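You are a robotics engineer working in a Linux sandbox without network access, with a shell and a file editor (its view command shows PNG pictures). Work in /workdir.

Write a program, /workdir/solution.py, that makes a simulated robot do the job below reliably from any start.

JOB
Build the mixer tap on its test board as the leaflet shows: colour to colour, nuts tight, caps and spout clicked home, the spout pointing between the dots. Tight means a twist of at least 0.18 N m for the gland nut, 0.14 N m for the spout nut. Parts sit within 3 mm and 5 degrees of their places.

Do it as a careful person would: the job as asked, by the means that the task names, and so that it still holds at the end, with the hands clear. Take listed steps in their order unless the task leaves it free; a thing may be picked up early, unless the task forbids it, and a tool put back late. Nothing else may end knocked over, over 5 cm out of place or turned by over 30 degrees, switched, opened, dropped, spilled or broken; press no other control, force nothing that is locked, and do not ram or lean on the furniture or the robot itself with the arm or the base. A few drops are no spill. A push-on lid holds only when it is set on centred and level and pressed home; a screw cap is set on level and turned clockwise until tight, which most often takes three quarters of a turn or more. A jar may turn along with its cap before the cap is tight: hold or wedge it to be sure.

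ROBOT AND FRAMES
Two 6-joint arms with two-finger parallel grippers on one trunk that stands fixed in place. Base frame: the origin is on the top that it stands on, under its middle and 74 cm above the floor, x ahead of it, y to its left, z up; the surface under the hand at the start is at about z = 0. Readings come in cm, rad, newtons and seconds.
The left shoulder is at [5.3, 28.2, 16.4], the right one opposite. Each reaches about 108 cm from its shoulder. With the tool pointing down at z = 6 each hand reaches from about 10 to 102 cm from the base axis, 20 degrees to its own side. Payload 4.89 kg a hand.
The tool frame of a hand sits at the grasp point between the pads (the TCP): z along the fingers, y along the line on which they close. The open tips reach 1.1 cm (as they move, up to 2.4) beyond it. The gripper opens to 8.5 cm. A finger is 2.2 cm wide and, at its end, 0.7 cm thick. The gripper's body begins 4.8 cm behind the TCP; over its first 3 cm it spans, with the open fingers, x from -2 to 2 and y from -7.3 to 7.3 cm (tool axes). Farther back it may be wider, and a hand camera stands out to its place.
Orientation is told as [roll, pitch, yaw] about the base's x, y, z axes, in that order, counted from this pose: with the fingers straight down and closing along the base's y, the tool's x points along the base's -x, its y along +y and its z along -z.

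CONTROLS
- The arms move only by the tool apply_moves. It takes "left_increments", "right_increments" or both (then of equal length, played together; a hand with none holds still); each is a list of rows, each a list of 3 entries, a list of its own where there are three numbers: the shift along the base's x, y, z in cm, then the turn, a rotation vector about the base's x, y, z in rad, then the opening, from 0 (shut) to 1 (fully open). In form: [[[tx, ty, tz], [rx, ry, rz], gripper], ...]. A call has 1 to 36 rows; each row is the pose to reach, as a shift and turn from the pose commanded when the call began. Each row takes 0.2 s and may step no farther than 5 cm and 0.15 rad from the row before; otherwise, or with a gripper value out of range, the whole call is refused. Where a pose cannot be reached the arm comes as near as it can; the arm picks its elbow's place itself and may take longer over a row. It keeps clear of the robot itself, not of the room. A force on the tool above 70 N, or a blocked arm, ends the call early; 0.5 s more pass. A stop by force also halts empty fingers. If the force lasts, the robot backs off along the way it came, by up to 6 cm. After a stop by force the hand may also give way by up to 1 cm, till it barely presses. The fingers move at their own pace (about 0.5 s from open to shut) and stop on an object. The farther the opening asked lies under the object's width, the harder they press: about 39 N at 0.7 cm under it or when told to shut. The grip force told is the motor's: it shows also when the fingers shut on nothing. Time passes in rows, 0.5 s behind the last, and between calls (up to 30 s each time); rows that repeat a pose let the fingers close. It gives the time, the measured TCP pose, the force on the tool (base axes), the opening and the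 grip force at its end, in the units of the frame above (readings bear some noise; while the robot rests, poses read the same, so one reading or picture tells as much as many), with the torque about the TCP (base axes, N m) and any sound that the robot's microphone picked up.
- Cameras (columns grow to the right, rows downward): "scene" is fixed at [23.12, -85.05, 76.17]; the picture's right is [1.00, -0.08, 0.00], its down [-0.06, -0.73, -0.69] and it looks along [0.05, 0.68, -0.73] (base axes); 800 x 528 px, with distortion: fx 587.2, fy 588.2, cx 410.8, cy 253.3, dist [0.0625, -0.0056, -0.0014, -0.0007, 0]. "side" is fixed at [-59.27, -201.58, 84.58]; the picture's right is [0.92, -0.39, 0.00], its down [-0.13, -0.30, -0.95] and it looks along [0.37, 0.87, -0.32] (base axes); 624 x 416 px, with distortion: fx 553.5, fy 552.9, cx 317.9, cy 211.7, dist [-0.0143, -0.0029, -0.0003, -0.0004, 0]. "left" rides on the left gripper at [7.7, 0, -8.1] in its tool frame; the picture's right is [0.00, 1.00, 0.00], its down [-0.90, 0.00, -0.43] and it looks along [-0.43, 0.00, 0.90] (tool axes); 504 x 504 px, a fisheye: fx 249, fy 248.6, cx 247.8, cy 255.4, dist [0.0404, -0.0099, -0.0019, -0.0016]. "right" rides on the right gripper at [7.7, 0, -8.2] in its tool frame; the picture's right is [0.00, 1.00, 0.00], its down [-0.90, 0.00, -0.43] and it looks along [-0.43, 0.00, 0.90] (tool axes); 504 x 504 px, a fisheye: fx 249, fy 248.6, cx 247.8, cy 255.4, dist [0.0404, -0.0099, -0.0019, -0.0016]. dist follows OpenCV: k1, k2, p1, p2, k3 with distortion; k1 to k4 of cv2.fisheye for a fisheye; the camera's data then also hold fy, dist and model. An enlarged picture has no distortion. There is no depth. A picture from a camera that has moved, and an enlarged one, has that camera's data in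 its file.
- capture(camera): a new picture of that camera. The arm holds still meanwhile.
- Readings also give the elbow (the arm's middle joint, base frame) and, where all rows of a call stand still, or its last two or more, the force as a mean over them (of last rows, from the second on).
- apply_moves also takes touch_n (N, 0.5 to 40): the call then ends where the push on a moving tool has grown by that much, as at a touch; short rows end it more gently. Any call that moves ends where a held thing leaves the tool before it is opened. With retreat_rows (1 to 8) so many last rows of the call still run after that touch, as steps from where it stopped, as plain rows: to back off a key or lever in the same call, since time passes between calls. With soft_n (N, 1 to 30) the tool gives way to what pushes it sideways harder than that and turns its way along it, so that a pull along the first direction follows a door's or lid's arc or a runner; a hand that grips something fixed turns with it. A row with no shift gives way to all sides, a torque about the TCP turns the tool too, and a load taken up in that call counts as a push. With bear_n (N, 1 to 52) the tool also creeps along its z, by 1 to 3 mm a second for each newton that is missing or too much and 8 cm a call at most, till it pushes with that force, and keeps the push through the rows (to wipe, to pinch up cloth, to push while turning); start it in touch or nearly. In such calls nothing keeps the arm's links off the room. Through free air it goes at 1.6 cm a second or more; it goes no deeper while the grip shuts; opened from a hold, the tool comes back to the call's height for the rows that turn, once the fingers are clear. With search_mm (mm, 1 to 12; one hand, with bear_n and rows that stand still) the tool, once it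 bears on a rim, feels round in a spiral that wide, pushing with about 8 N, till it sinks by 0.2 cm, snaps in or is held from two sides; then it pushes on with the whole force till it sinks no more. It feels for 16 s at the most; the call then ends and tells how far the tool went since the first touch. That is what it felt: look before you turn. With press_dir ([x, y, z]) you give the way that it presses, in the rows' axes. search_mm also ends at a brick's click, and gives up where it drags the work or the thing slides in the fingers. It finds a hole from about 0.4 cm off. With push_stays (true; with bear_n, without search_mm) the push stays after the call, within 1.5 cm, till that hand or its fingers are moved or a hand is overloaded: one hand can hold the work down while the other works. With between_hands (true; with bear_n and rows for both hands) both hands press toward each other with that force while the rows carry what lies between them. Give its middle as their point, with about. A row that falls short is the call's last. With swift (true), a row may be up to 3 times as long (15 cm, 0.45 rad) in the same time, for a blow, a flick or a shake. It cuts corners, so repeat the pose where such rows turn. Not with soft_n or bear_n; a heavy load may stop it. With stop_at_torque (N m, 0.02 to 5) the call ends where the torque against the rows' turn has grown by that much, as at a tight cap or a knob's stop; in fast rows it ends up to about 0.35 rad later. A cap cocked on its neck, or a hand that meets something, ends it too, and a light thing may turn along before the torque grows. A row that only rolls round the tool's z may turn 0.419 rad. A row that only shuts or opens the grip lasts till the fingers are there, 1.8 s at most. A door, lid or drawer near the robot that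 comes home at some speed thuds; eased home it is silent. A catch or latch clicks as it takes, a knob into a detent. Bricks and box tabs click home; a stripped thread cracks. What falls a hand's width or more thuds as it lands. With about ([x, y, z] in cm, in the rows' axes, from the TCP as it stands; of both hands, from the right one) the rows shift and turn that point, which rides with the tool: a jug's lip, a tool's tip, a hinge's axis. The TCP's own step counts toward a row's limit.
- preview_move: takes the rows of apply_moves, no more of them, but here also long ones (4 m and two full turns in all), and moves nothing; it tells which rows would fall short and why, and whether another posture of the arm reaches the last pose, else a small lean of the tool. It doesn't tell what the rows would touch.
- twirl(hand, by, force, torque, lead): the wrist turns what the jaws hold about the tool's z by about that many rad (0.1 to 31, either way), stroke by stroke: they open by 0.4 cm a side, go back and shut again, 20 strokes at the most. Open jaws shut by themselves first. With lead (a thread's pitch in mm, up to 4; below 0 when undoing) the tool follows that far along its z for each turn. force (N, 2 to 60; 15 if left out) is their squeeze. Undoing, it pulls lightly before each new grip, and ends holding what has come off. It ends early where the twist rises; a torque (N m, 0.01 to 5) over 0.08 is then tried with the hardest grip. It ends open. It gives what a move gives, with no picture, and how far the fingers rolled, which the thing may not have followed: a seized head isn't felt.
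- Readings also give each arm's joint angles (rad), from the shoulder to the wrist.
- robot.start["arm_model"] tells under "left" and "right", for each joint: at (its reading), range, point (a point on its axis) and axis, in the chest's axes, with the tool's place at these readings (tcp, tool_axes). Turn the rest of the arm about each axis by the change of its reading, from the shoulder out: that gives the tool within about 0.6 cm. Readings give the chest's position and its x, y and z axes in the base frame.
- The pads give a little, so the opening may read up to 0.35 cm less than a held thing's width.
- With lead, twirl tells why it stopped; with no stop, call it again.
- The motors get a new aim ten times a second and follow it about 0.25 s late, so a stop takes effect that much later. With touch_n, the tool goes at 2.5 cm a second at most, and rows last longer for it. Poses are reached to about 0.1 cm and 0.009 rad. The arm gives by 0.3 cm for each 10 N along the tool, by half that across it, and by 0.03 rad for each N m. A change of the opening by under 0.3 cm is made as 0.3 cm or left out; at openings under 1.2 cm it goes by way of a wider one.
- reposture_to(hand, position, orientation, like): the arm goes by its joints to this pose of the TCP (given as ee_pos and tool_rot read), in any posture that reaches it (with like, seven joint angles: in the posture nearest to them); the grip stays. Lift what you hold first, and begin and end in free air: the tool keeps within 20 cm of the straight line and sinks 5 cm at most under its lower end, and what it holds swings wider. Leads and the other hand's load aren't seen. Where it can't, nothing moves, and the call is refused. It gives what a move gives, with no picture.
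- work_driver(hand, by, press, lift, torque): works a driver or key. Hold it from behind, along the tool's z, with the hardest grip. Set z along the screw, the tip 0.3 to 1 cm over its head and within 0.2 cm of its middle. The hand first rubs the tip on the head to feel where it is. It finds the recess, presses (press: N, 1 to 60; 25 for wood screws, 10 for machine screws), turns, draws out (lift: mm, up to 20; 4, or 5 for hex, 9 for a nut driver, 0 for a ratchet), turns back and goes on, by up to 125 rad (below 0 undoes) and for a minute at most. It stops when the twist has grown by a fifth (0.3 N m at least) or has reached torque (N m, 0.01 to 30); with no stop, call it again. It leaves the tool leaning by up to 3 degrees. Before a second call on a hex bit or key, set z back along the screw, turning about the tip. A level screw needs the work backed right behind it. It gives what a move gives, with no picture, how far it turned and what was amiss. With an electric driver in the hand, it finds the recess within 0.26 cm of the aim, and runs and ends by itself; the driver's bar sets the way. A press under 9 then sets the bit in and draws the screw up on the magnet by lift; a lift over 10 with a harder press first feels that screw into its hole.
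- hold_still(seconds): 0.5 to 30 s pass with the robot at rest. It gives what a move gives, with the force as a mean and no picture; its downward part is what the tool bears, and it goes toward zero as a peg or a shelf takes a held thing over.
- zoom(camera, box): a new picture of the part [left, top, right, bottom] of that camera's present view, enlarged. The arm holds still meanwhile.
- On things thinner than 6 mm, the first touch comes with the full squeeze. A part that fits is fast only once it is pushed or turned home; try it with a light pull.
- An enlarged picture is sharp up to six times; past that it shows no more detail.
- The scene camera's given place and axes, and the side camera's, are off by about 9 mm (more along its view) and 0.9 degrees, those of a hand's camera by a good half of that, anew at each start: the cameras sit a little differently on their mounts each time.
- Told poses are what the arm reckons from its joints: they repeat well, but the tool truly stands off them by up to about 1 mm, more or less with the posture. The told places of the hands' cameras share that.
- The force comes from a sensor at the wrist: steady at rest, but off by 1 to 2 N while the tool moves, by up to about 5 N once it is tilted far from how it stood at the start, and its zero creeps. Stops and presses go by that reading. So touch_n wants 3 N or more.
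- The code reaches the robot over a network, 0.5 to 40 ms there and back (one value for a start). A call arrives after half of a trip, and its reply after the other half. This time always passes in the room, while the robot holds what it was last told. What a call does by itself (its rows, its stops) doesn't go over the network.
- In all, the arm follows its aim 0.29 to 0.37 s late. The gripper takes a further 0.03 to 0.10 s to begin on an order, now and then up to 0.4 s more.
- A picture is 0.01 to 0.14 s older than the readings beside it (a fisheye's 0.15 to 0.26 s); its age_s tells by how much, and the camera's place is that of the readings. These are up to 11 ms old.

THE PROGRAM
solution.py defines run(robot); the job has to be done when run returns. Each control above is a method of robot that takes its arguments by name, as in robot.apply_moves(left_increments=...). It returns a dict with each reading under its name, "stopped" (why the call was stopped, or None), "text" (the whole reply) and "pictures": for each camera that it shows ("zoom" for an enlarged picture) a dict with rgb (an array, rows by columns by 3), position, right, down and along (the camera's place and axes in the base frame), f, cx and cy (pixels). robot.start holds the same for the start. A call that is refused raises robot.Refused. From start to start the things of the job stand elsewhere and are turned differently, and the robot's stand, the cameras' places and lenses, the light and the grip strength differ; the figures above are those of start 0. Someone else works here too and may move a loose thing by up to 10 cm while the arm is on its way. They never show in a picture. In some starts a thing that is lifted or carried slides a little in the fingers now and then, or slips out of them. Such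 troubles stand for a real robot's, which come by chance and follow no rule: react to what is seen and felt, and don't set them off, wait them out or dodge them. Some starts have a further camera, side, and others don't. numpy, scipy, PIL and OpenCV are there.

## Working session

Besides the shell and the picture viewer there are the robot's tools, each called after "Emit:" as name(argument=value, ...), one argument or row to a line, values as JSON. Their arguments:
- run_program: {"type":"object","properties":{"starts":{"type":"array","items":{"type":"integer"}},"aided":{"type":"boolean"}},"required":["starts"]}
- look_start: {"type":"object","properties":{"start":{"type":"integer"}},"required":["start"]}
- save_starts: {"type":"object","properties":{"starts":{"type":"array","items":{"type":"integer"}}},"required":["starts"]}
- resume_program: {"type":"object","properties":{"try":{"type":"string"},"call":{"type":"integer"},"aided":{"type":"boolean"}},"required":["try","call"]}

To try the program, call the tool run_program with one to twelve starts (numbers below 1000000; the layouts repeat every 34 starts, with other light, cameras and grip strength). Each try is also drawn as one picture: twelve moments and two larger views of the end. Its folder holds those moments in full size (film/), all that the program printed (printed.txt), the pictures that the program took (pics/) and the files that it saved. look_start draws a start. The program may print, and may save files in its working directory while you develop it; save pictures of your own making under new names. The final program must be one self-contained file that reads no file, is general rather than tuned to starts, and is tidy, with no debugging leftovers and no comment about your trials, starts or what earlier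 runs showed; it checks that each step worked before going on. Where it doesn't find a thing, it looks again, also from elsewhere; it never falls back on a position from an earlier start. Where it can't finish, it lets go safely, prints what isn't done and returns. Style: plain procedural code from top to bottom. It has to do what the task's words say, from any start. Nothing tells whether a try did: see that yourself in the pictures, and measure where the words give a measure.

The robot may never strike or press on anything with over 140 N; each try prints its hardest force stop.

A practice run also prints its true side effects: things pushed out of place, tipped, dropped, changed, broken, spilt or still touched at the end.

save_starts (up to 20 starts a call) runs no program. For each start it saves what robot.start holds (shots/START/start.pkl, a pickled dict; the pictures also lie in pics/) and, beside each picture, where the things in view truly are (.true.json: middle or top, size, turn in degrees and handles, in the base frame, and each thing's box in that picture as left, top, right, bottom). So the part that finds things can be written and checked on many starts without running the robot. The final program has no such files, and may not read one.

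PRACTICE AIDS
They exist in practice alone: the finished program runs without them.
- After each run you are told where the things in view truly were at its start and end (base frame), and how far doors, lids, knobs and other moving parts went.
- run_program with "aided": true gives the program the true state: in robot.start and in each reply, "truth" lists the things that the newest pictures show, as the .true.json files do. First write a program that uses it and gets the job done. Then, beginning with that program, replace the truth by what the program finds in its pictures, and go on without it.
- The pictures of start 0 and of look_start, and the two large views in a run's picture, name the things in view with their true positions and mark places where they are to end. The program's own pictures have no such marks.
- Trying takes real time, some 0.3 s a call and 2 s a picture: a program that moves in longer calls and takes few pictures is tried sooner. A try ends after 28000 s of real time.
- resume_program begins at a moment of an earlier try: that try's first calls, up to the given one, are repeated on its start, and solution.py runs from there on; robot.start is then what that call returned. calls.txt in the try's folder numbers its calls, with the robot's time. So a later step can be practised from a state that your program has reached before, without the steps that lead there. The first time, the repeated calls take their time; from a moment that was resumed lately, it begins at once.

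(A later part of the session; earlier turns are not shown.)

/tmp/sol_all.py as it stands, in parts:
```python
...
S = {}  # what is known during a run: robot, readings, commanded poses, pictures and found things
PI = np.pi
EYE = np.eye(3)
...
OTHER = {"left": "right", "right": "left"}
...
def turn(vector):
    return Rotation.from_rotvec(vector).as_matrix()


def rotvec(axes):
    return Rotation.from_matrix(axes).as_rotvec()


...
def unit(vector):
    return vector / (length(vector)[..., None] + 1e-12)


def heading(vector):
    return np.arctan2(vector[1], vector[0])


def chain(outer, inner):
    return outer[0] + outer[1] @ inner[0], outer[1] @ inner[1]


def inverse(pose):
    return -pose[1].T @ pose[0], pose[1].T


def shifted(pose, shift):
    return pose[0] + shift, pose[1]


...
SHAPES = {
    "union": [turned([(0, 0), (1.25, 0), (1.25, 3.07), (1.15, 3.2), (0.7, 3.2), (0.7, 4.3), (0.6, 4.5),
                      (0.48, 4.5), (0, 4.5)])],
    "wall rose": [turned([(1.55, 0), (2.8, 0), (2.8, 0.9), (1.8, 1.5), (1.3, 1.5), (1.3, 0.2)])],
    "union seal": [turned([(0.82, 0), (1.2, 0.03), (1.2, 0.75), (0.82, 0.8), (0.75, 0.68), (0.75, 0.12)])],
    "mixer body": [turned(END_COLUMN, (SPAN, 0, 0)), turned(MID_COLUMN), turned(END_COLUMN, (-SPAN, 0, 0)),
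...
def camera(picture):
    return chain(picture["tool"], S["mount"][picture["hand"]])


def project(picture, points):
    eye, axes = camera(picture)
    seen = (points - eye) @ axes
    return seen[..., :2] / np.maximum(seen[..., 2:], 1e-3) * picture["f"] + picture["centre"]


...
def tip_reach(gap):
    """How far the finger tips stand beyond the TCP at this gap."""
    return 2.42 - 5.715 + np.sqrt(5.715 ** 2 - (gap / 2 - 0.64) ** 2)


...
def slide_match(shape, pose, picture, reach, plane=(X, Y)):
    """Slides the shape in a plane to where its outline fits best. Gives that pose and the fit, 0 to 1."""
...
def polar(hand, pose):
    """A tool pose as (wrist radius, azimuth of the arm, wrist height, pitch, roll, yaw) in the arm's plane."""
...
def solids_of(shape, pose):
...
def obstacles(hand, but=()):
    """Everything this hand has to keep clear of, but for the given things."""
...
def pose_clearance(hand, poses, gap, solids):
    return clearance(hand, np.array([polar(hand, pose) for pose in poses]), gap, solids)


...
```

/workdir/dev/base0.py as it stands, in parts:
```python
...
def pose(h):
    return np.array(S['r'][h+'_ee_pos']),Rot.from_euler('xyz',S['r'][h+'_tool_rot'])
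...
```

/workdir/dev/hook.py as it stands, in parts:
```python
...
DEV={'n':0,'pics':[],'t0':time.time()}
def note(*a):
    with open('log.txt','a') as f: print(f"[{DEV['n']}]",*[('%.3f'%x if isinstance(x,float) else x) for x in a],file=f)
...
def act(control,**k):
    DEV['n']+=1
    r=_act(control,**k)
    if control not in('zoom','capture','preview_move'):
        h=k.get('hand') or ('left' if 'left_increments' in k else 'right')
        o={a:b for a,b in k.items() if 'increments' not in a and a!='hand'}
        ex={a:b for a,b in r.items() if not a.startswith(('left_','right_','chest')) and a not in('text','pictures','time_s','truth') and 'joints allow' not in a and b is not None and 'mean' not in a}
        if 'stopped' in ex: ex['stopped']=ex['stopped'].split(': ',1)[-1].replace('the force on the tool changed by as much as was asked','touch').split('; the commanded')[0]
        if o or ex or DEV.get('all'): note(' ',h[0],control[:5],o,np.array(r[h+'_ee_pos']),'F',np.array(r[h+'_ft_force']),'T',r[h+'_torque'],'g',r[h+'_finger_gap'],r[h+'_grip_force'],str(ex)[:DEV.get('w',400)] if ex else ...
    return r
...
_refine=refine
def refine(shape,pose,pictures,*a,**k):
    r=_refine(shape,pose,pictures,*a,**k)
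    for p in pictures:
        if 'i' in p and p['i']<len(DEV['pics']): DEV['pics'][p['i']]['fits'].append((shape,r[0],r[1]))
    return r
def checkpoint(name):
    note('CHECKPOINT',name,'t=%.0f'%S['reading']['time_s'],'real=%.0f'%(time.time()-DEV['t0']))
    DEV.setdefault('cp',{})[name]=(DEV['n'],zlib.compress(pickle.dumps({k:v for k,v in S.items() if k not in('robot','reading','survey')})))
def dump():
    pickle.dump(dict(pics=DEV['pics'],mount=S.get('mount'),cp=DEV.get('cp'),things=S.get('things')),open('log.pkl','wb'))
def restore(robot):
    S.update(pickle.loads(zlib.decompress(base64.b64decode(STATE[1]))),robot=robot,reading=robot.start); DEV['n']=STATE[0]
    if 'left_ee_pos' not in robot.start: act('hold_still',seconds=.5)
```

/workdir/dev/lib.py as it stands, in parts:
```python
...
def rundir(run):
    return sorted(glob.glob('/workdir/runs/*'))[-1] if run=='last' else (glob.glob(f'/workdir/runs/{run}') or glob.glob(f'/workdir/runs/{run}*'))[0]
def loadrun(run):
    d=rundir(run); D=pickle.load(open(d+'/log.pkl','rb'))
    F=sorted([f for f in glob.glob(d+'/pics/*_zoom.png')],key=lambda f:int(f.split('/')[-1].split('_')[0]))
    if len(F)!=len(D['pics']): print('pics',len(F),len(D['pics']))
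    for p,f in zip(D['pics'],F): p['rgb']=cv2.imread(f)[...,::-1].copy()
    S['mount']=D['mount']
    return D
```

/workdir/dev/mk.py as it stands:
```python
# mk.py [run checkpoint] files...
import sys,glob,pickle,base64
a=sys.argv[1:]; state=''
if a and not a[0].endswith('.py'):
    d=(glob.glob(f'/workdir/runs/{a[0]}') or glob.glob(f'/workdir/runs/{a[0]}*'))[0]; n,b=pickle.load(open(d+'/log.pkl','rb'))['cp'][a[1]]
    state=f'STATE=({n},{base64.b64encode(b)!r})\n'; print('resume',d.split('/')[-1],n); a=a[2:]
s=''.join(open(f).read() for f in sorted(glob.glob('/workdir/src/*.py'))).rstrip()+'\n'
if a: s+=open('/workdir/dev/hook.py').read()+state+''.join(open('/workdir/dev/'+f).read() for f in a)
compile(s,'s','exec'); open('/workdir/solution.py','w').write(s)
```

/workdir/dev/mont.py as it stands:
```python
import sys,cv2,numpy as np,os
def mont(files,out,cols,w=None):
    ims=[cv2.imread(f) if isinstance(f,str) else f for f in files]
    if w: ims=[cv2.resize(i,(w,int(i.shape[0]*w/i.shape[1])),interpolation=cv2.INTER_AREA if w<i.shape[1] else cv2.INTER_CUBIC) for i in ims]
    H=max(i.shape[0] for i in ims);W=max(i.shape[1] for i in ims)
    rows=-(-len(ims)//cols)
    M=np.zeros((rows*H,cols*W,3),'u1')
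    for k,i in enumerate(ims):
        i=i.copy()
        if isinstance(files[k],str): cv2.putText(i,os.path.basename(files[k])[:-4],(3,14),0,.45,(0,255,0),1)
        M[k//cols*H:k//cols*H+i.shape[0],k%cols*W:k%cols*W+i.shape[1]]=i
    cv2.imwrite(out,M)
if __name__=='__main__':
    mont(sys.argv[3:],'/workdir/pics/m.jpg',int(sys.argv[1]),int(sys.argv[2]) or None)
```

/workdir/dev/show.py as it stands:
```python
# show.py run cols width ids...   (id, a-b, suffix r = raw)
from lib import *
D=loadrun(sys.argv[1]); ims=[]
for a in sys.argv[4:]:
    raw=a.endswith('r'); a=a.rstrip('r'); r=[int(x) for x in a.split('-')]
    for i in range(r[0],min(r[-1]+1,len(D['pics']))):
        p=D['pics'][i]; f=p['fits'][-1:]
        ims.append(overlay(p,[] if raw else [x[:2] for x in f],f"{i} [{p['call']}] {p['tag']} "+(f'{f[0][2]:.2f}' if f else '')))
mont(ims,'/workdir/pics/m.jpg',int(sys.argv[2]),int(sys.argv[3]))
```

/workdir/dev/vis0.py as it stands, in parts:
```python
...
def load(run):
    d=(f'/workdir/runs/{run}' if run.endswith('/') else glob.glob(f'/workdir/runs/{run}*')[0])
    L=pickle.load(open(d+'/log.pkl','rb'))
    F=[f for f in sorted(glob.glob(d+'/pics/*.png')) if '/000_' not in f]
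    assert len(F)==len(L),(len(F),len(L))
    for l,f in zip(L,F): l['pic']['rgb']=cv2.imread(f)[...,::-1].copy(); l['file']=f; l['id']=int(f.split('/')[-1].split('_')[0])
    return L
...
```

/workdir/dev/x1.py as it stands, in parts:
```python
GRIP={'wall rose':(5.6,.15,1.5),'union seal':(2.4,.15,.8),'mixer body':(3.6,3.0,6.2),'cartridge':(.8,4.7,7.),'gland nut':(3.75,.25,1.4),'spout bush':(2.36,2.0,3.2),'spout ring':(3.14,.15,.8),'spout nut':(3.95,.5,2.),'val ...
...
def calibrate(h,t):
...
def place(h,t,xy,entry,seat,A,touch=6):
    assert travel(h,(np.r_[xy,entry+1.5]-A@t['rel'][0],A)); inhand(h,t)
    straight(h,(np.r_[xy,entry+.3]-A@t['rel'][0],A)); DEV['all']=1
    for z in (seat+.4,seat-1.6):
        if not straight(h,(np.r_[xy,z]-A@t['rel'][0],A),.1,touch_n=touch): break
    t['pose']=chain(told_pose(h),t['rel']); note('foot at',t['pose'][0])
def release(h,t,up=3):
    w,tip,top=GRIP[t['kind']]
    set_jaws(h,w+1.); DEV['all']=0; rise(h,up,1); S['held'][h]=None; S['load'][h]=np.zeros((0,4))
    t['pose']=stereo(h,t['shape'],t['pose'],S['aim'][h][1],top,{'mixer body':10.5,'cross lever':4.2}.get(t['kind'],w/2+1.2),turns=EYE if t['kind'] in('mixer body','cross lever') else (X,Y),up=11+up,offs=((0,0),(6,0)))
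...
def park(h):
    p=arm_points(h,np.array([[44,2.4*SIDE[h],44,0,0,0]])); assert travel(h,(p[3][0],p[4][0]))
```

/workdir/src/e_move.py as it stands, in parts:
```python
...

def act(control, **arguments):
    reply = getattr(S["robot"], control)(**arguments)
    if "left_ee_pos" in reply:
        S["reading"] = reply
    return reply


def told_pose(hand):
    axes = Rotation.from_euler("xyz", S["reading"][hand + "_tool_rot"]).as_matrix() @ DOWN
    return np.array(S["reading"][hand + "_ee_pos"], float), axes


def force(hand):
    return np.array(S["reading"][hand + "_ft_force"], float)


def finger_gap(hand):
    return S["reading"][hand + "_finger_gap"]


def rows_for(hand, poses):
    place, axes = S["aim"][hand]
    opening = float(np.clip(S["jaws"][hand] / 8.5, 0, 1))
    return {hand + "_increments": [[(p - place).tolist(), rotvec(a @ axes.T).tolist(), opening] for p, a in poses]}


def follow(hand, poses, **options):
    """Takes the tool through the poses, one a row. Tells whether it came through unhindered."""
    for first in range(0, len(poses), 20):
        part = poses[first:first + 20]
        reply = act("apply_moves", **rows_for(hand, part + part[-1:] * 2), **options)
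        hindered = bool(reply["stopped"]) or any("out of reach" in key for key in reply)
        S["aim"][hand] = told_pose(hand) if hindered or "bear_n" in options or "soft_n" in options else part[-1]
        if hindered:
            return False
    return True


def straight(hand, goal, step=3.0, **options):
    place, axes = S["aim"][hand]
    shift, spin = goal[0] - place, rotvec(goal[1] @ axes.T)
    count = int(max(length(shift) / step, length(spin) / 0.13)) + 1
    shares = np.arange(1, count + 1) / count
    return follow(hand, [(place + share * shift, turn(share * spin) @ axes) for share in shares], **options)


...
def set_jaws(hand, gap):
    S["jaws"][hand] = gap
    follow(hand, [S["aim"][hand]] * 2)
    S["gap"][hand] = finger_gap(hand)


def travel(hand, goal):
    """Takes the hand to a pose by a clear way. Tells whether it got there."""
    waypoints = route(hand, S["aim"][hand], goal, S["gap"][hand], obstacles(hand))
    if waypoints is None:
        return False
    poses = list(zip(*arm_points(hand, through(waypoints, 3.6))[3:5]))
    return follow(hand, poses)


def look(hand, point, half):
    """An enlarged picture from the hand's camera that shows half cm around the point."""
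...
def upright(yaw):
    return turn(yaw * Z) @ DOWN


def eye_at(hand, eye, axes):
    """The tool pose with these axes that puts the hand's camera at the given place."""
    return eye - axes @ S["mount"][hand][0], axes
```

View /workdir/pics/m.jpg

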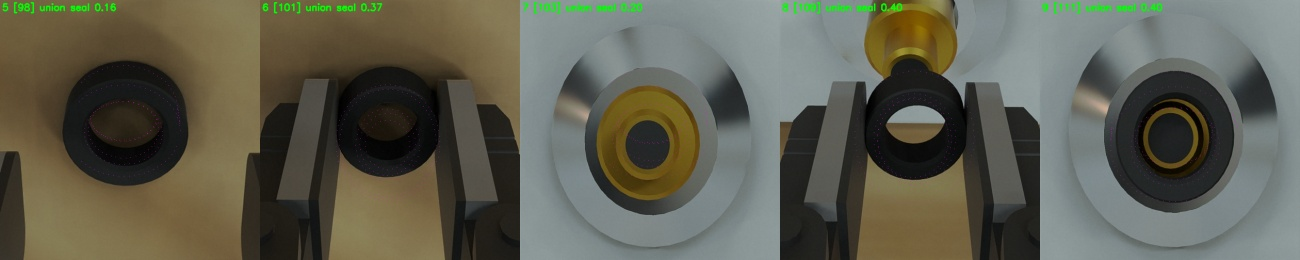

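```bash
cd /workdir && sed -i "s#glob.glob(d+'/pics/\*_zoom.png')\]#glob.glob(d+'/pics/*_zoom.png') if '/000_' not in f]#" dev/lib.py && sed -i "s/('left_','right_','chest')/('left_','right_','chest','stopped in')/" dev/hook.py && cat > dev/t3.py <<'EOF'
from lib import *
for run,ids,y in(('011',range(0,8),7.5),('012',range(10,18),-7.5)):
    D=loadrun(run); V=[D['pics'][i] for i in ids]; h=V[0]['hand']; pose=(np.array([31.5,y,1.8]),EYE); sh=SHAPES['union']
    for it in range(3):
        obs=[];sc=[]
        for p in V:
            q,s=slide_match(sh,pose,p,.5); q,s2=refine(sh,q,[p]); obs.append((p,project(p,q[0]+3.8*Z))); sc.append(s)
        m0=S['mount'][h]
        def res(x):
            S['mount'][h]=chain(m0,(x[:3],turn(x[3:6])))
            return np.r_[np.ravel([project(p,np.r_[x[6:],5.6])-u for p,u in obs]),x[:3]/2,x[3:6]*10]
        s=least_squares(res,np.r_[np.zeros(6),pose[0][:2]],loss='soft_l1'); print(s.x,res(s.x)[:16].round(1),np.round(sc,2))
    print(S['mount'][h][0])
EOF
python dev/t3.py
```

```text
[-0.002 -0.004 -0.004 -0.     0.     0.    31.522  7.561] [ 0.1 -0.8  0.2  0.5 -0.4 -0.5 -0.2 -0.3  0.5  0.3 -2.   0.6 -0.1  0.4  1.  -0.3] [0.67 0.71 0.7  0.76 0.8  0.88 0.63 0.77]
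[-0.    -0.    -0.    -0.    -0.     0.    31.522  7.561] [ 0.1 -0.8  0.2  0.5 -0.4 -0.5 -0.2 -0.3  0.5  0.3 -2.   0.6 -0.1  0.4  1.  -0.3] [0.66 0.71 0.7  0.75 0.8  0.88 0.64 0.78]
[ 0.     0.    -0.    -0.    -0.    -0.    31.522  7.561] [ 0.1 -0.8  0.2  0.5 -0.4 -0.5 -0.2 -0.3  0.5  0.3 -2.   0.6 -0.1  0.4  1.  -0.3] [0.66 0.71 0.7  0.75 0.8  0.88 0.64 0.78]
[ 7.872 -0.085 -8.054]
pics 19 18
[-0.382  0.812  1.103  0.059  0.026 -0.026 31.634 -7.486] [ -3.9 -10.8 -13.4   1.5   1.7   0.5  -0.6  -1.1   0.6   7.1  -5.   55.1  45.8  -0.9   5.9 -20.9] [0.34 0.21 0.23 0.33 0.3  0.2  0.2  0.18]
[ 0.666 -0.106 -0.128 -0.009 -0.051  0.057 31.554 -7.404] [-32.8   0.1  -1.   -0.1   0.8  26.   -5.3   0.3   0.7  -0.1   6.2   4.7   4.3  -3.   -0.6 -24.6] [0.34 0.19 0.22 0.41 0.29 0.23 0.21 0.18]
[-0.083  0.133 -0.057  0.008  0.007 -0.017 31.532 -7.387] [-28.4  -0.3  -6.5   0.1   1.3  14.8  -1.4   0.2   0.5  -0.1   0.9  23.6   2.1  -2.3  -0.1 -27.7] [0.36 0.2  0.21 0.41 0.29 0.23 0.23 0.21]
[ 6.721  0.391 -8.027]
```

```bash
cd /workdir && ls runs/012_start0/pics | head -8; sed -i "s/    if len(F)!=len(D\['pics'\]): print('pics',len(F),len(D\['pics'\]))/    F=F[-len(D['pics']):]/" dev/lib.py; python dev/t3.py | tail -4
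```

```text
104_zoom.json
104_zoom.png
108_zoom.json
108_zoom.png
110_zoom.json
110_zoom.png
112_zoom.json
112_zoom.png
[-0.015  0.027 -0.039  0.001  0.001  0.002 31.532 -7.474] [-3.9 -0.1  0.8  3.5  0.2 -1.4 -0.1 -1.   0.   2.1 -0.6  1.   0.2 -0.1  0.5 -2.4] [0.6  0.68 0.77 0.65 0.62 0.65 0.62 0.65]
[ 0.     0.004 -0.008  0.    -0.     0.    31.532 -7.475] [-3.8 -0.1  0.7  3.4  0.2 -1.4 -0.1 -1.   0.1  1.9 -0.6  1.1  0.1 -0.1  0.4 -2.7] [0.62 0.68 0.78 0.65 0.61 0.65 0.64 0.64]
[-0.     0.    -0.001 -0.     0.     0.    31.532 -7.475] [-3.8 -0.1  0.7  3.3  0.3 -1.4 -0.1 -1.   0.1  1.9 -0.6  1.1  0.1 -0.1  0.4 -2.7] [0.62 0.69 0.78 0.65 0.61 0.65 0.64 0.64]
[ 7.843  0.183 -8.548]
```

```bash
cd /workdir && cat > dev/t4.py <<'EOF'
from lib import *
for run,ids,y in(('011',range(0,8),7.5),('012',range(10,18),-7.5)):
    D=loadrun(run); d=rundir(run)
    F=sorted(glob.glob(d+'/pics/*_zoom.json'),key=lambda f:int(f.split('/')[-1].split('_')[0]))[-len(D['pics']):]
    V=[D['pics'][i] for i in ids]; h=V[0]['hand']; C=[]
    for i in ids:
        j=json.load(open(F[i])); C.append((np.array(j['position']),Rotation.from_matrix(np.array([j['right'],j['down'],j['along']]).T).as_matrix()))
    M=[chain(inverse(v['tool']),c) for v,c in zip(V,C)]; m=(np.mean([x[0] for x in M],0),Rotation.from_matrix([x[1] for x in M]).mean().as_matrix())
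    for v,c in zip(V,C):
        t=chain(c,inverse(m)); print((t[0]-v['tool'][0]),rotvec(t[1]@v['tool'][1].T)*1000); v['tool']=t
    pose=(np.array([31.5,y,1.8]),EYE); sh=SHAPES['union']
    for it in range(2):
        obs=[];sc=[]
        for p in V:
            q,s=slide_match(sh,pose,p,.5); q,s2=refine(sh,q,[p]); obs.append((p,project(p,q[0]+3.8*Z))); sc.append(s)
        m0=S['mount'][h]
        def res(x):
            S['mount'][h]=chain(m0,(x[:3],turn(x[3:6])))
            return np.r_[np.ravel([project(p,np.r_[x[6:],5.6])-u for p,u in obs]),x[:3]/2,x[3:6]*10]
        s=least_squares(res,np.r_[np.zeros(6),pose[0][:2]],loss='soft_l1')
    print(s.x,res(s.x)[:16].round(1),np.round(sc,2),S['mount'][h][0])
EOF
python dev/t4.py
```

```text
[-0.039 -0.021 -0.011] [-2.999 -1.432 -0.567]
[-0.01  -0.057 -0.041] [-2.877 -2.135 -0.682]
[-0.044 -0.069  0.023] [3.109 0.383 1.289]
[ 0.008 -0.046  0.044] [2.903 0.261 1.073]
[-0.04  -0.034  0.025] [-1.043 -1.313 -0.527]
[ 0.01  -0.028 -0.005] [-1.043 -1.29  -0.41 ]
[-0.023 -0.078 -0.023] [ 2.952 -2.499  0.156]
[-0.033 -0.062 -0.012] [ 2.329 -2.317 -0.332]
[-0.003  0.002 -0.001  0.     0.    -0.    31.514  7.509] [ 1.5  0.1 -1.1 -0.1 -0.1  0.5 -0.7 -0.3  0.7  0.5  0.4 -0.  -0.3  0.1 -0.1 -0.9] [0.65 0.72 0.69 0.76 0.81 0.87 0.64 0.78] [ 7.839 -0.047 -8.062]
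[0.046 0.047 0.026] [-3.907  0.462  1.228]
[-0.03  -0.079  0.044] [-3.593  0.16   1.444]
[ 0.004 -0.041 -0.046] [2.123 0.023 1.4  ]
[-0.007 -0.042 -0.024] [ 1.783 -0.154  0.759]
[ 0.061 -0.031  0.011] [-1.665 -1.188 -2.853]
[-0.033 -0.022  0.008] [-1.7   -0.872 -3.066]
[ 0.006 -0.037 -0.004] [-2.292 -1.93   0.635]
[-0.046 -0.059 -0.014] [ 1.564 -2.3    0.454]
[ 0.002 -0.002  0.01   0.    -0.     0.    31.548 -7.515] [ 0.3  0.4 -1.2 -1.1  0.3  1.  -1.2  0.7  0.9 -0.9  0.7  0.3  0.1 -1.4 -0.4  0.4] [0.61 0.69 0.77 0.65 0.61 0.65 0.63 0.65] [ 7.781  0.143 -8.478]
```

```bash
cd /workdir && for a in "1 0" "0 1" ".5 1" "1 .5"; do set -- $a; echo pos $1 rot $2; sed "s/print((t\[0\]-v\['tool'\]\[0\]),rotvec(t\[1\]@v\['tool'\]\[1\].T)\*1000); v\['tool'\]=t/a=v['tool']; v['tool']=(a[0]+$1*(t[0]-a[0]),turn($2*rotvec(t[1]@a[1].T))@a[1])/; s/print(s.x,res(s.x)\[:16\].round(1),np.round(sc,2),/print(res(s.x)[:16].std().round(2),/" dev/t4.py > dev/t5.py; python dev/t5.py; done; cat runs/006_start0/printed.txt | cut -c1-150 | sed -n '1,22p;34,46p'; cat runs/012_start0/pics/104_zoom.json
```

```text
pos 1 rot 0
0.88 [ 7.81  -0.086 -8.057]
0.85 [ 7.76   0.174 -8.536]
pos 0 rot 1
1.29 [ 7.897 -0.011 -8.046]
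1.64 [ 7.879  0.164 -8.5  ]
pos .5 rot 1
0.75 [ 7.866 -0.029 -8.055]
0.76 [ 7.835  0.138 -8.497]
pos 1 rot .5
0.64 [ 7.823 -0.068 -8.06 ]
0.75 [ 7.765  0.154 -8.503]
 [-25.  15. -15.] [-0.06 -0.04 -0.02] [-0.002, -0.002, 0.0] [0.4, -0.3, 0.3] | [-0.04 -0.07  0.  ] [0.0, 0.0, 0.0] cam [-7.79 -0.04  8.09] [ 0.4306  0
 [ 0.  0. -5.] [ 0.02 -0.03  0.03] [0.0, 0.0, 0.0] [0.2, -0.3, 0.3] | [ 0.01 -0.04  0.03] [0.0, 0.0, 0.0] cam [-7.76 -0.06  8.13] [ 0.4304  0.0005 -0.
 [0. 0. 0.] [ 0.   -0.04  0.02] [0.0, 0.0, 0.0] [0.3, -0.4, 0.5] | [ 0.01 -0.04  0.02] [0.0, 0.0, 0.0] cam [-7.76 -0.06  8.13] [ 0.4304  0.0005 -0.902
 [0.03 0.   0.  ] [-0.02 -0.04  0.02] [0.0, 0.0, 0.0] [0.3, 0.0, 0.7]
 [0.03 0.   0.  ] [-0.05 -0.04  0.02] [0.0, 0.0, 0.0] [0.3, -0.1, 0.5]
 [0.03 0.   0.  ] [ 0.01 -0.05 -0.01] [0.0, 0.0, 0.0] [0.0, -0.2, 0.4]
 [0.03 0.   0.  ] [-0.03 -0.04 -0.01] [0.0, 0.0, 0.0] [0.1, -0.1, 0.4]
 [0.03 0.   0.  ] [-0.06 -0.04 -0.01] [0.0, 0.0, 0.0] [0.0, -0.2, 0.3]
 [0.03 0.   0.  ] [-0.01 -0.06 -0.01] [0.0, 0.0, 0.0] [0.2, 0.0, 0.1]
 [0.03 0.   0.  ] [-0.04 -0.06 -0.01] [0.0, 0.0, 0.0] [-0.1, 0.0, 0.2]
 [0.03 0.   0.  ] [-0.07 -0.06 -0.01] [0.0, 0.0, 0.0] [0.3, -0.2, 0.4]
 [-0.03  0.    0.  ] [-0.04 -0.06 -0.01] [0.0, 0.0, 0.0] [0.1, 0.1, 0.5]
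 [-0.03  0.    0.  ] [-0.01 -0.06 -0.01] [0.0, 0.0, 0.0] [-0.1, -0.1, 0.4]
 [-0.03  0.    0.  ] [ 0.02 -0.06 -0.01] [0.0, 0.0, 0.0] [0.1, -0.1, 0.7]
 [-0.03  0.    0.  ] [-0.05 -0.05 -0.01] [0.0, 0.0, 0.0] [0.0, 0.2, 0.3]
 [-0.03  0.    0.  ] [-0.02 -0.05 -0.02] [0.0, 0.0, 0.0] [0.1, 0.0, 0.5]
 [-0.03  0.    0.  ] [ 0.01 -0.05 -0.02] [0.0, 0.0, 0.0] [-0.1, 0.0, 0.2]
 [-0.03  0.    0.  ] [-0.05 -0.03  0.  ] [0.0, 0.0, 0.0] [0.2, 0.3, 0.4]
 [-0.03  0.    0.  ] [ 0.   -0.04 -0.01] [0.0, 0.0, 0.0] [0.2, 0.2, 0.3]
 [0.   0.05 0.  ] [ 0.   -0.09 -0.01] [0.0, 0.0, 0.0] [0.4, 0.3, 0.3]
 [0.   0.05 0.  ] [ 0.01 -0.06 -0.03] [0.0, 0.0, 0.0] [-0.2, 0.2, 0.3]
 [0.   0.05 0.  ] [ 0.01 -0.11 -0.03] [0.0, 0.0, 0.0] [0.1, 0.2, 0.6]
 [5. 0. 0.] [ 0.02 -0.02 -0.02] [0.0, 0.002, 0.0] [0.0, -0.2, 0.3] | [-0.01 -0.02 -0.03] [0.0, 0.0, 0.0] cam [-7.79 -0.03  8.09] [ 0.4304  0.0003 -0.9
 [-5.  0.  0.] [-0.01 -0.05 -0.01] [0.0, -0.002, 0.0] [0.2, -0.4, 0.3] | [-0.02 -0.05 -0.03] [0.0, 0.0, 0.0] cam [-7.79 -0.01  8.11] [ 0.4308  0.0002 
 [0. 5. 0.] [-0.01 -0.04  0.01] [-0.002, 0.0, 0.0] [0.3, -0.4, -0.1] | [-0.01 -0.07  0.01] [0.0, 0.0, 0.0] cam [-7.78 -0.07  8.12] [ 0.4305  0.0002 -0
 [ 0. -5.  0.] [ 0.02 -0.06 -0.01] [0.004, 0.0, 0.0] [0.2, 0.5, 0.4] | [ 0.01 -0.04 -0.03] [0.0, 0.0, 0.0] cam [-7.77 -0.02  8.09] [ 0.4308  0.0004 -0
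 [0. 0. 5.] [ 0.01 -0.04  0.05] [0.0, -0.002, 0.0] [0.3, -0.4, -0.5] | [ 0.   -0.04  0.  ] [0.0, 0.0, 0.0] cam [-7.77 -0.04  8.11] [ 0.4306  0.0004 -0
 [ 0.  0. -5.] [ 0.03 -0.01 -0.02] [0.0, 0.0, 0.0] [0.3, -0.1, 0.7] | [ 0.02 -0.02 -0.01] [0.0, 0.0, 0.0] cam [-7.76 -0.02  8.11] [ 0.4305  0.0007 -0.
 [5. 0. 0.] [-0.02 -0.08 -0.01] [0.0, 0.002, 0.0] [0.2, -0.1, 0.6] | [-0.04 -0.09 -0.01] [0.0, 0.0, 0.0] cam [-7.81 -0.1   8.11] [ 0.4307  0.0009 -0.9
 [-5.  0.  0.] [ 0.01 -0.01  0.02] [0.0, -0.002, 0.0] [0.1, -0.1, 0.1] | [ 0.02 -0.01  0.  ] [0.0, 0.0, 0.0] cam [-7.75 -0.02  8.13] [ 0.4305  0.0005 
 [0. 5. 0.] [ 0.02 -0.02 -0.03] [-0.002, 0.0, 0.0] [0.2, 0.2, 0.2] | [ 0.02 -0.04 -0.02] [0.0, 0.0, 0.0] cam [-7.74 -0.03  8.11] [ 0.4305  0.0005 -0.9
 [ 0. -5.  0.] [-0.04 -0.05 -0.01] [0.004, 0.0, 0.0] [-0.4, -0.5, 0.5] | [-0.04 -0.04 -0.01] [0.0, 0.0, 0.0] cam [-7.8  -0.02  8.11] [ 0.4305  0.0005 
 [0. 0. 5.] [-0.03 -0.06  0.05] [0.0, -0.002, 0.0] [0.3, -0.6, 0.1] | [-0.03 -0.06  0.03] [0.0, 0.0, 0.0] cam [-7.81 -0.05  8.12] [ 0.4305  0.     -0.
 [ 0.  0. -5.] [ 0.   -0.03  0.02] [0.0, 0.0, 0.0] [0.4, -0.2, 0.6] | [-0.01 -0.04  0.02] [0.0, 0.0, 0.0] cam [-7.78 -0.05  8.15] [ 0.4308  0.0004 -0.
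 [5. 0. 0.] [-0.04 -0.02 -0.03] [0.0, 0.0, 0.0] [0.1, 0.0, 0.4] | [-0.04 -0.02 -0.02] [0.0, 0.0, 0.0] cam [-7.81 -0.01  8.12] [ 0.4305  0.0003 -0.9026
{"position": [25.66, -7.43, 19.38], "right": [0.0002, 1.0, 0.0007], "down": [0.9012, -0.0004, 0.4334], "along": [0.4334, 0.0005, -0.9012], "f": 1058.0, "cx": 253.2, "cy": 371.7, "age_s": 0.17}
```

```bash
cd /workdir && python - <<'EOF'
s=open('src/e_move.py').read()
a=s.index('def follow'); b=s.index('def straight')
s=s[:a]+'''def follow(hand, poses, settle=2, **options):
    """Takes the tool through the poses, one a row, and lets it settle. Tells whether it came through unhindered."""
    for first in range(0, len(poses), 22):
        part = poses[first:first + 22] + poses[-1:] * (settle if first + 22 >= len(poses) else 0)
        reply = act("apply_moves", **rows_for(hand, part), **options)
        if reply["stopped"] and "row's line" in reply["stopped"]:
            line = unit(part[-1][0] - S["aim"][hand][0])
            S["aim"][hand] = shifted(part[-1], line * ((told_pose(hand)[0] - part[-1][0]) @ line))
            return False
        if reply["stopped"] or any("out of reach" in key for key in reply):
            S["aim"][hand] = told_pose(hand)
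            return False
        S["aim"][hand] = part[-1]
    return True


'''+s[b:]
s=s.replace("    return follow(hand, poses)\n","    return follow(hand, poses, SETTLE)\n").replace("def act(control","SETTLE = 6  # rows at rest before the wrist stands still enough for a picture\n\n\ndef act(control")
open('src/e_move.py','w').write(s)
EOF
cat > src/g_pick.py <<'EOF'
# ---------------------------------------------------------------- picking up

# kind: width between the jaws, height of the finger tips over the foot, how far the jaws are told to shut under the width
GRIPS = {
    "wall rose": (5.6, 0.15, 1.0), "union seal": (2.4, 0.15, 0.1), "mixer body": (3.6, 3.0, 1.0),
    "cartridge": (0.8, 4.7, 0.8), "gland nut": (3.75, 0.25, 1.0), "spout bush": (2.36, 2.0, 1.0),
    "spout ring": (3.14, 0.15, 0.12), "spout nut": (3.95, 0.5, 1.0), "valve cover": (4.6, 0.2, 1.0),
    "cross lever": (2.2, 0.3, 1.0), "index cap": (1.9, 0.2, 1.0),
}
LONG = {"mixer body": 9.4, "cross lever": 3.4}  # half lengths of the parts that aren't round
PLAY = 1.2  # how much wider than a part the jaws open


def height_of(kind):
    return SHAPES[kind][0]["profile"][:, 1].max()


def radius_of(kind):
    return LONG.get(kind, SHAPES[kind][0]["profile"][:, 0].max())


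def grasp_pose(thing, yaw, lean):
    """The tool pose that takes a standing part. For a long part the yaw counts from the part's own."""
    width, tips, _ = GRIPS[thing["kind"]]
    yaw += heading(thing["pose"][1][:, 0]) if thing["kind"] in LONG else 0
    axes = upright(yaw) @ turn(lean * Y)
    return thing["pose"][0] + max(tips, 0.15 + 1.1 * abs(np.sin(lean))) * Z - tip_reach(width) * axes[:, 2], axes


def hover_over(thing, grasp):
    return shifted(grasp, (height_of(thing["kind"]) - GRIPS[thing["kind"]][1] + 1.5) * Z)


def best_grasp(hand, thing):
    """The (merit, yaw, lean) of the roomiest way for this hand to take the thing, or None."""
    solids = obstacles(hand, [thing])
    gap = GRIPS[thing["kind"]][0] + PLAY
    yaws = (0, PI) if thing["kind"] in LONG else np.arange(24) * PI / 12
    options = []
    for lean in (0, 0.2, -0.2, 0.4, -0.4):
        grasps = [grasp_pose(thing, yaw, lean) for yaw in yaws]
        free = np.min([pose_clearance(hand, [shifted(grasp, up * Z) for grasp in grasps], gap, solids)
                       for up in (0, 4, 9)], 0)
        options += [(min(room, 1.0) + 0.1 * room - 0.08 * abs(polar(hand, grasp)[5]) - 2.5 * abs(lean), yaw, lean)
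                    for yaw, grasp, room in zip(yaws, grasps, free) if room > 0.1]
        if lean == 0 and free.max() > 0.5:
            break
    return max(options, default=None)


def look_down_on(hand, point, axes, half):
    """A picture from straight over the point, or from as near that as the hand can go. None if it can't."""
    for aside in ((0, 0), (3, 0), (2, 5), (2, -5), (8, 6), (8, -6), (14, 0)):
        for height in (12, 15, 19, 25):
            eye = point + max(height, 2 * half) * Z + upright(heading(-axes[:, 0])) @ np.r_[aside, 0]
            pose = eye_at(hand, eye, axes)
            if pose_clearance(hand, [pose], S["gap"][hand], obstacles(hand))[0] > 0.5 and travel(hand, pose):
                return look(hand, point, half)
    return None


def measure(thing, pictures, reach, turns=()):
    """Where a thing stands, from two pictures of it: (pose, fit)."""
    shape, pose = thing["shape"], thing["pose"]
    first, fit = slide_match(shape, pose, pictures[0], reach)
    ray = unit(first[0] + height_of(thing["kind"]) * first[1][:, 2] - camera(pictures[0])[0])
    sideways = unit(np.cross(ray, camera(pictures[1])[0] - camera(pictures[0])[0]))
    second, second_fit = slide_match(shape, first, pictures[1], 0.8, (ray, 0.15 * sideways))
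    return refine(shape, second, pictures, EYE, turns)[0], min(fit, second_fit)


def top_of(thing):
    return thing["pose"][0] + height_of(thing["kind"]) * thing["pose"][1][:, 2]


def take_hold(hand, thing):
    """Notes that the thing rides with the hand from now on."""
    thing["hold"] = chain(inverse(S["aim"][hand]), thing["pose"])
    S["held"][hand] = thing
    S["load"][hand] = np.array([np.r_[s[:3] + s[10::3] * share * max(s[5] - s[6] / 2, 0), s[6]]
                                for s in solids_of(thing["shape"], thing["hold"]) for share in (-1, 0, 1)])


def let_go(hand, gap):
    set_jaws(hand, gap)
    S["held"][hand], S["load"][hand] = None, np.zeros((0, 4))


def pick(hand, thing, yaw, lean):
    """Measures the thing closely, takes it and lifts it. Tells whether that worked."""
    kind = thing["kind"]
    width, _, squeeze = GRIPS[kind]
    half = radius_of(kind) + 1.5
    set_jaws(hand, width + PLAY)
    above = look_down_on(hand, top_of(thing), grasp_pose(thing, yaw, lean)[1], half)
    if above is None:
        return False
    pose, fit = slide_match(thing["shape"], thing["pose"], above, 1.2)
    if fit < 0.35:
        return False
    thing["pose"] = pose
    if not travel(hand, hover_over(thing, grasp_pose(thing, yaw, lean))):
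        return False
    pose, fit = measure(thing, [above, look(hand, top_of(thing), half)], 0.2, (Z,) if kind in LONG else ())
    if fit < 0.35 or abs(pose[0][2]) > 0.35:
        return False
    thing["pose"] = pose
    grasp = grasp_pose(thing, yaw, lean)
    straight(hand, hover_over(thing, grasp))
    if not straight(hand, grasp, 0.4, touch_n=5):
        straight(hand, hover_over(thing, grasp))
        return False
    set_jaws(hand, width - squeeze)
    take_hold(hand, thing)
    straight(hand, hover_over(thing, grasp), 1.0)
    return True


EOF
cat > dev/x2.py <<'EOF'
_measure=measure
def measure(t,V,*a):
    r=_measure(t,V,*a); note('measure',t['kind'],[v['i'] for v in V],r[0][0].round(3).tolist(),r[0][1][:2,2].round(3).tolist(),r[1]); return r
def get(h,t):
    DEV['tag']=t['kind']
    if abs(polar(OTHER[h],S['aim'][OTHER[h]])[1])<2.3: park(OTHER[h])
    for _ in range(3):
        g=best_grasp(h,t); note('grasp',g)
        if _pick(h,t,*g[1:]): break
        q=t['pose']; p=look_down_on(h,q[0],S['aim'][h][1],16)
        t['pose']=max((slide_match(t['shape'],(q[0]*[1,1,0]+[dx,dy,0],q[1]),p,2.2) for dx in range(-8,9,4) for dy in range(-8,9,4)),key=lambda r:r[1])[0]; note('moved',t['pose'][0])
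    t['rel']=t['hold']; note('hold',t['hold'][0].round(3).tolist(),finger_gap(h),S['reading'][h+'_grip_force'],force(h)); return turn(g[2]*Y)
def inhand(h,t,turns=()):
    w,tip,top=GRIP[t['kind']]; pose=chain(S['aim'][h],t['rel']); A=S['aim'][h][1]
    p=look(h,pose[0]+max(top-1.5,top/2)*Z,radius_of(t['kind'])+1.5); q,s=slide_match(t['shape'],pose,p,.4,(A[:,0],A[:,1]))
    q,s2=refine(t['shape'],q,[p],(X,Y),turns); q3,s3=_refine(t['shape'],q,[p],EYE,(A[:,1],))
    r=chain(inverse(S['aim'][h]),q); r3=chain(inverse(S['aim'][h]),q3)
    note('inhand',p['i'],r[0].round(3).tolist(),s,s2,'| free',r3[0].round(3).tolist(),r3[1][0,2],s3)
def target(h,u,A):
    p=look_down_on(h,top_of(u),A,2.7); q,s=slide_match(u['shape'],u['pose'],p,.5); q,s2=refine(u['shape'],q,[p]); note('target',p['i'],q[0].round(3).tolist(),s); return q[0][:2]
def run(robot):
    try: restore(robot); go(S['things'])
    finally: dump()
EOF
sed -i '1a _pick=pick' dev/x1.py
cat > dev/x3.py <<'EOF'
def go(T):
    U=T[:2]; calibrate('right',U[0])
    for h,t,u in zip(('right','left'),T[4:6],U):
        if h=='left': park('right'); set_jaws(h,4); calibrate(h,U[1])
        A=upright(0)@get(h,t)
        place(h,t,target(h,u,A),6.3,5,A); release(h,t,2); checkpoint('seal'+h)
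    t=T[6]; h='left'; A=upright(PI/2-PI)@get(h,t)
    e=[target(h,u,A) for u in U]
    A=turn(Z*heading(e[1]-e[0]))@t['rel'][1].T
    place(h,t,(e[0]+e[1])/2,6.3,3.3,A,10); release(h,t,4); checkpoint('body')
EOF
python dev/mk.py 011 'wall rose' x1.py x2.py x3.py
```

```text
resume 011_start0 82
```

Emit:
resume_program(
  try="011_start0",
  call=82,
)

```text
start 0: the program crashed; ended at 340 s after 89 calls; force stops 0; side effects: none; picture: runs/013_start0/film.png
truly, at the start (base frame, cm): mixer body middle [12.0, 17.5, 3.1], turned -33.0 degrees; wall rose middle [17.7, -0.1, 0.8], turned -94.0 degrees; union seal middle [14.7, -34.5, 0.4], turned 27.0 degrees; red cartridge middle [36.6, -35.4, 3.5], turned -131.0 degrees; valve cover middle [53.6, 35.4, 1.0], turned 21.0 degrees; cross lever middle [44.2, -16.9, 0.9], turned -37.0 degrees; wall rose middle [19.1, -14.7, 0.8], turned -113.0 degrees; union seal middle [27.1, -19.0, 0.4], turned 171.0 degrees; blue cartridge middle [20.5, -36.6, 3.5], turned 2.0 degrees; valve cover middle [49.2, 7.5, 1.0], turned -40.0 degrees; cross lever middle [49.6, -30.8, 0.9], turned 83.0 degrees; spout bush middle [40.4, -0.1, 1.6], turned -106.0 degrees; spout ring middle [37.0, -51.5, 0.4], turned 130.0 degrees; gland nut middle [34.9, 14.5, 0.7], turned -84.0 degrees; red index cap middle [47.6, 26.2, 0.6], turned 12.0 degrees; gland nut middle [39.6, 32.3, 0.7], turned 68.0 degrees
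truly, at the end (base frame, cm): wall rose middle [31.5, 7.6, 2.6], turned -150.0 degrees; union seal middle [14.7, -34.5, 0.4], turned 27.0 degrees; red cartridge middle [36.6, -35.4, 3.5], turned -131.0 degrees; valve cover middle [53.6, 35.4, 1.0], turned 21.0 degrees; cross lever middle [44.2, -16.9, 0.9], turned -37.0 degrees; wall rose middle [31.6, -7.5, 2.6], turned -151.0 degrees; union seal middle [31.6, 7.5, 6.3], turned 124.0 degrees; blue cartridge middle [20.5, -36.6, 3.5], turned 2.0 degrees; valve cover middle [49.2, 7.5, 1.0], turned -40.0 degrees; cross lever middle [49.6, -30.8, 0.9], turned 83.0 degrees; spout bush middle [40.4, -0.1, 1.6], turned -106.0 degrees; spout ring middle [37.0, -51.5, 0.4], turned 130.0 degrees; gland nut middle [34.9, 14.5, 0.7], turned -84.0 degrees; red index cap middle [47.6, 26.2, 0.6], turned 12.0 degrees; gland nut middle [39.6, 32.3, 0.7], turned 68.0 degrees; spout nut middle [41.3, -5.9, 1.0], turned -165.0 degrees
Traceback (most recent call last):
  File "solution.py", line 758, in run
    try: restore(robot); go(S['things'])
                         ~~^^^^^^^^^^^^^
  File "solution.py", line 764, in go
    A=upright(0)@get(h,t)
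                 ~~~^^^^^
  File "solution.py", line 748, in get
    t['rel']=t['hold']; note('hold',t['hold'][0].round(3).tolist(),finger_gap(h),S['reading'][h+'_grip_force'],force(h)); return turn(g[2]*Y)
             ~^^^^^^^^
KeyError: 'hold'
```

```bash
cd /workdir && cut -c1-250 runs/013_start0/log.txt; python dev/show.py last 5 260 12-16 25-29
```

```text
[98] cal right [0.0775, -0.017, -0.0592, -0.0002, -0.0064, -0.0026, 31.5306, 7.4973] [-0.47  0.05  0.11  0.38  0.08 -0.24 -0.79 -1.06  0.94  3.15 -0.49  0.89  0.44 -0.39  0.11 -1.1   0.04 -0.01 -0.03 -0.   -0.06 -0.03]
[98] grasp (np.float64(1.2101664652023707), np.float64(0.2617993877991494), 0)
[104] measure union seal [8, 9] [27.032, -19.02, 0.527] [0.0, 0.0] 0.017
[106] moved [ 17.95 -16.03   0.  ]
[106] grasp (np.float64(1.2097580198017557), np.float64(0.5235987755982988), 0)
[111] measure union seal [11, 12] [17.862, -16.036, 0.033] [0.0, 0.0] 0.601
[113]   r apply {'touch_n': 5} [ 17.87 -16.08   2.6 ] F [ 0.  -0.8  0.8] T [0.1, 0.01, 0.02] g 3.600 0.000 
[115] hold [0.0, 0.0, 2.542] 2.330 0.700 [ 0.1 -0.4  0.1]
[117] target 13 [31.526, 7.469, 1.8] 0.669
[119] inhand 14 [0.129, 0.016, 2.542] 0.450 0.274 | free [-0.126, -0.038, 2.878] -0.001 0.324
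[121]   r apply {'touch_n': 6} [31.57  7.49  7.99] F [ 0.1 -0.8  2.3] T [0.12, 0.02, 0.01] g 2.330 1.000 
[122]   r apply {'touch_n': 6} [31.55  7.5   7.22] F [ 0.6 -0.1  1.9] T [0.11, 0.02, 0.0] g 2.350 1.600 {'stopped': 'touch'}
[122] foot at [31.54  7.5   4.68]
[123]   r apply {} [31.55  7.5   7.22] F [ 0.3 -0.5  1.3] T [0.08, 0.06, 0.01] g 3.430 0.100 
[128] stereo union seal [15, 16] [31.468, 7.495, 5.073] tilt [0.068, 0.012] 0.324 0.162
[128] CHECKPOINT sealright t=235 real=61
[152] cal left [0.174, 0.0535, -0.2147, 0.0064, 0.0017, -0.0016, 31.5447, -7.4762] [ 0.59  0.24  0.78  0.   -3.35 -1.14 -0.95 -0.05  1.55  0.2   0.13  1.84 -1.2   0.4   0.17 -1.18  0.09  0.03 -0.11  0.06  0.02 -0.02]
[152] grasp (np.float64(0.47681778187824475), np.float64(3.4033920413889427), -0.2)
[157]   l apply {} [ 12.91 -30.66   6.12] F [0.4 0.8 0.5] T [-0.12, 0.06, 0.0] g 3.600 0.100 {'left hand out of reach, approached as far as the arm can': "row 2 (row 2: the arm would meet the robot's body; short by 2.3 cm and 0.0 rad)"}
[159] moved [ 14.82 -34.42   0.  ]
[159] grasp (np.float64(0.43766595048902635), np.float64(3.4033920413889427), -0.2)
[163]   l apply {} [ 13.08 -30.81   6.1 ] F [0.2 1.  0.3] T [-0.14, 0.02, 0.01] g 3.600 0.100 {'left hand out of reach, approached as far as the arm can': "row 2 (row 2: the arm would meet the robot's body; short by 2.0 cm and 0.0 rad)"}
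[165] moved [ 14.83 -34.38   0.  ]
[165] grasp (np.float64(0.4067815213556225), np.float64(3.4033920413889427), -0.2)
[169]   l apply {} [ 13.14 -30.89   6.15] F [0.4 1.3 0.4] T [-0.19, 0.05, 0.01] g 3.600 0.000 {'left hand out of reach, approached as far as the arm can': "row 2 (row 2: the arm would meet the robot's body; short by 1.9 cm and 0.0 rad)"}
[171] moved [ 14.71 -34.37   0.  ]
```

View /workdir/pics/m.jpg

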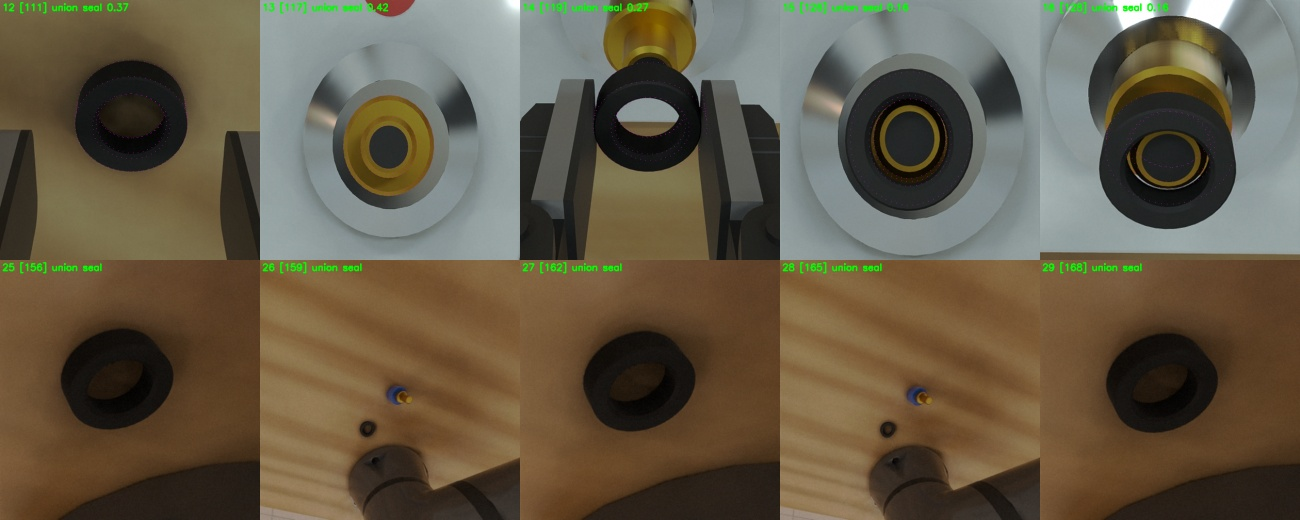

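```bash
cd /workdir && sed -i "s/(('011',range(0,8),7.5),('012',range(10,18),-7.5))/(('013',range(0,8),7.5),('013',range(17,25),-7.5))/" dev/t4.py; python dev/t4.py; for a in "0 0" "1 0" ".5 1" ; do set -- $a; echo pos $1 rot $2; sed "s/print((t\[0\]-v\['tool'\]\[0\]),rotvec(t\[1\]@v\['tool'\]\[1\].T)\*1000); v\['tool'\]=t/a=v['tool']; v['tool']=(a[0]+$1*(t[0]-a[0]),turn($2*rotvec(t[1]@a[1].T))@a[1])/; s/print(s.x,res(s.x)\[:16\].round(1),np.round(sc,2),/print(res(s.x)[:16].std().round(2),/" dev/t4.py > dev/t5.py; python dev/t5.py; done
```

```text
[-0.043  0.015 -0.024] [ 1.023 -1.409  0.024]
[-0.029  0.008  0.025] [ 1.088 -1.373  0.117]
[-0.022 -0.01   0.001] [-0.819 -0.039 -1.516]
[-0.022  0.017  0.01 ] [-0.752  0.077 -1.563]
[-0.051  0.058  0.024] [1.62  0.236 2.957]
[-0.04   0.004  0.004] [1.66  0.379 2.818]
[-0.008  0.016 -0.044] [ 1.04  -0.797 -1.622]
[-0.005  0.019  0.004] [ 0.937 -1.043 -1.215]
[-0.002 -0.002  0.007  0.     0.    -0.    31.509  7.506] [-0.4 -0.4 -0.4  0.   0.4  0.   0.   0.2 -0.  -0.3 -0.7  0.5  0.1 -0.6  1.1  0.4] [0.65 0.65 0.67 0.73 0.72 0.79 0.65 0.75] [ 7.838  0.034 -8.077]
[-0.05  -0.051 -0.004] [-1.868 -1.789 -2.924]
[ 0.014 -0.06  -0.016] [-2.067 -2.111 -2.929]
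[-0.021  0.006 -0.029] [-1.58   1.55   1.057]
[-0.008 -0.053 -0.018] [-1.706  1.948  1.601]
[ 0.017 -0.05   0.017] [ 1.816 -1.254 -0.017]
[-0.005 -0.047  0.016] [ 2.004 -1.148 -0.057]
[-0.034 -0.063  0.031] [-1.472 -2.178  1.83 ]
[-0.007 -0.047  0.002] [-1.43  -2.209  1.44 ]
[ 0.001  0.001  0.001  0.    -0.     0.    31.552 -7.509] [-0.3 -2.4 -0.8  0.2  0.1  0.6  0.  -0.2  0.2  0.3 -0.8  0.5  0.7  0.1  1.2 -0.6] [0.57 0.68 0.77 0.65 0.62 0.63 0.6  0.67] [ 7.767  0.107 -8.456]
pos 0 rot 0
0.98 [ 7.905 -0.01  -8.108]
1.53 [ 7.861  0.198 -8.453]
pos 1 rot 0
0.53 [ 7.861  0.048 -8.081]
1.21 [ 7.806  0.146 -8.483]
pos .5 rot 1
0.45 [ 7.871  0.01  -8.093]
0.6 [ 7.803  0.125 -8.449]
```

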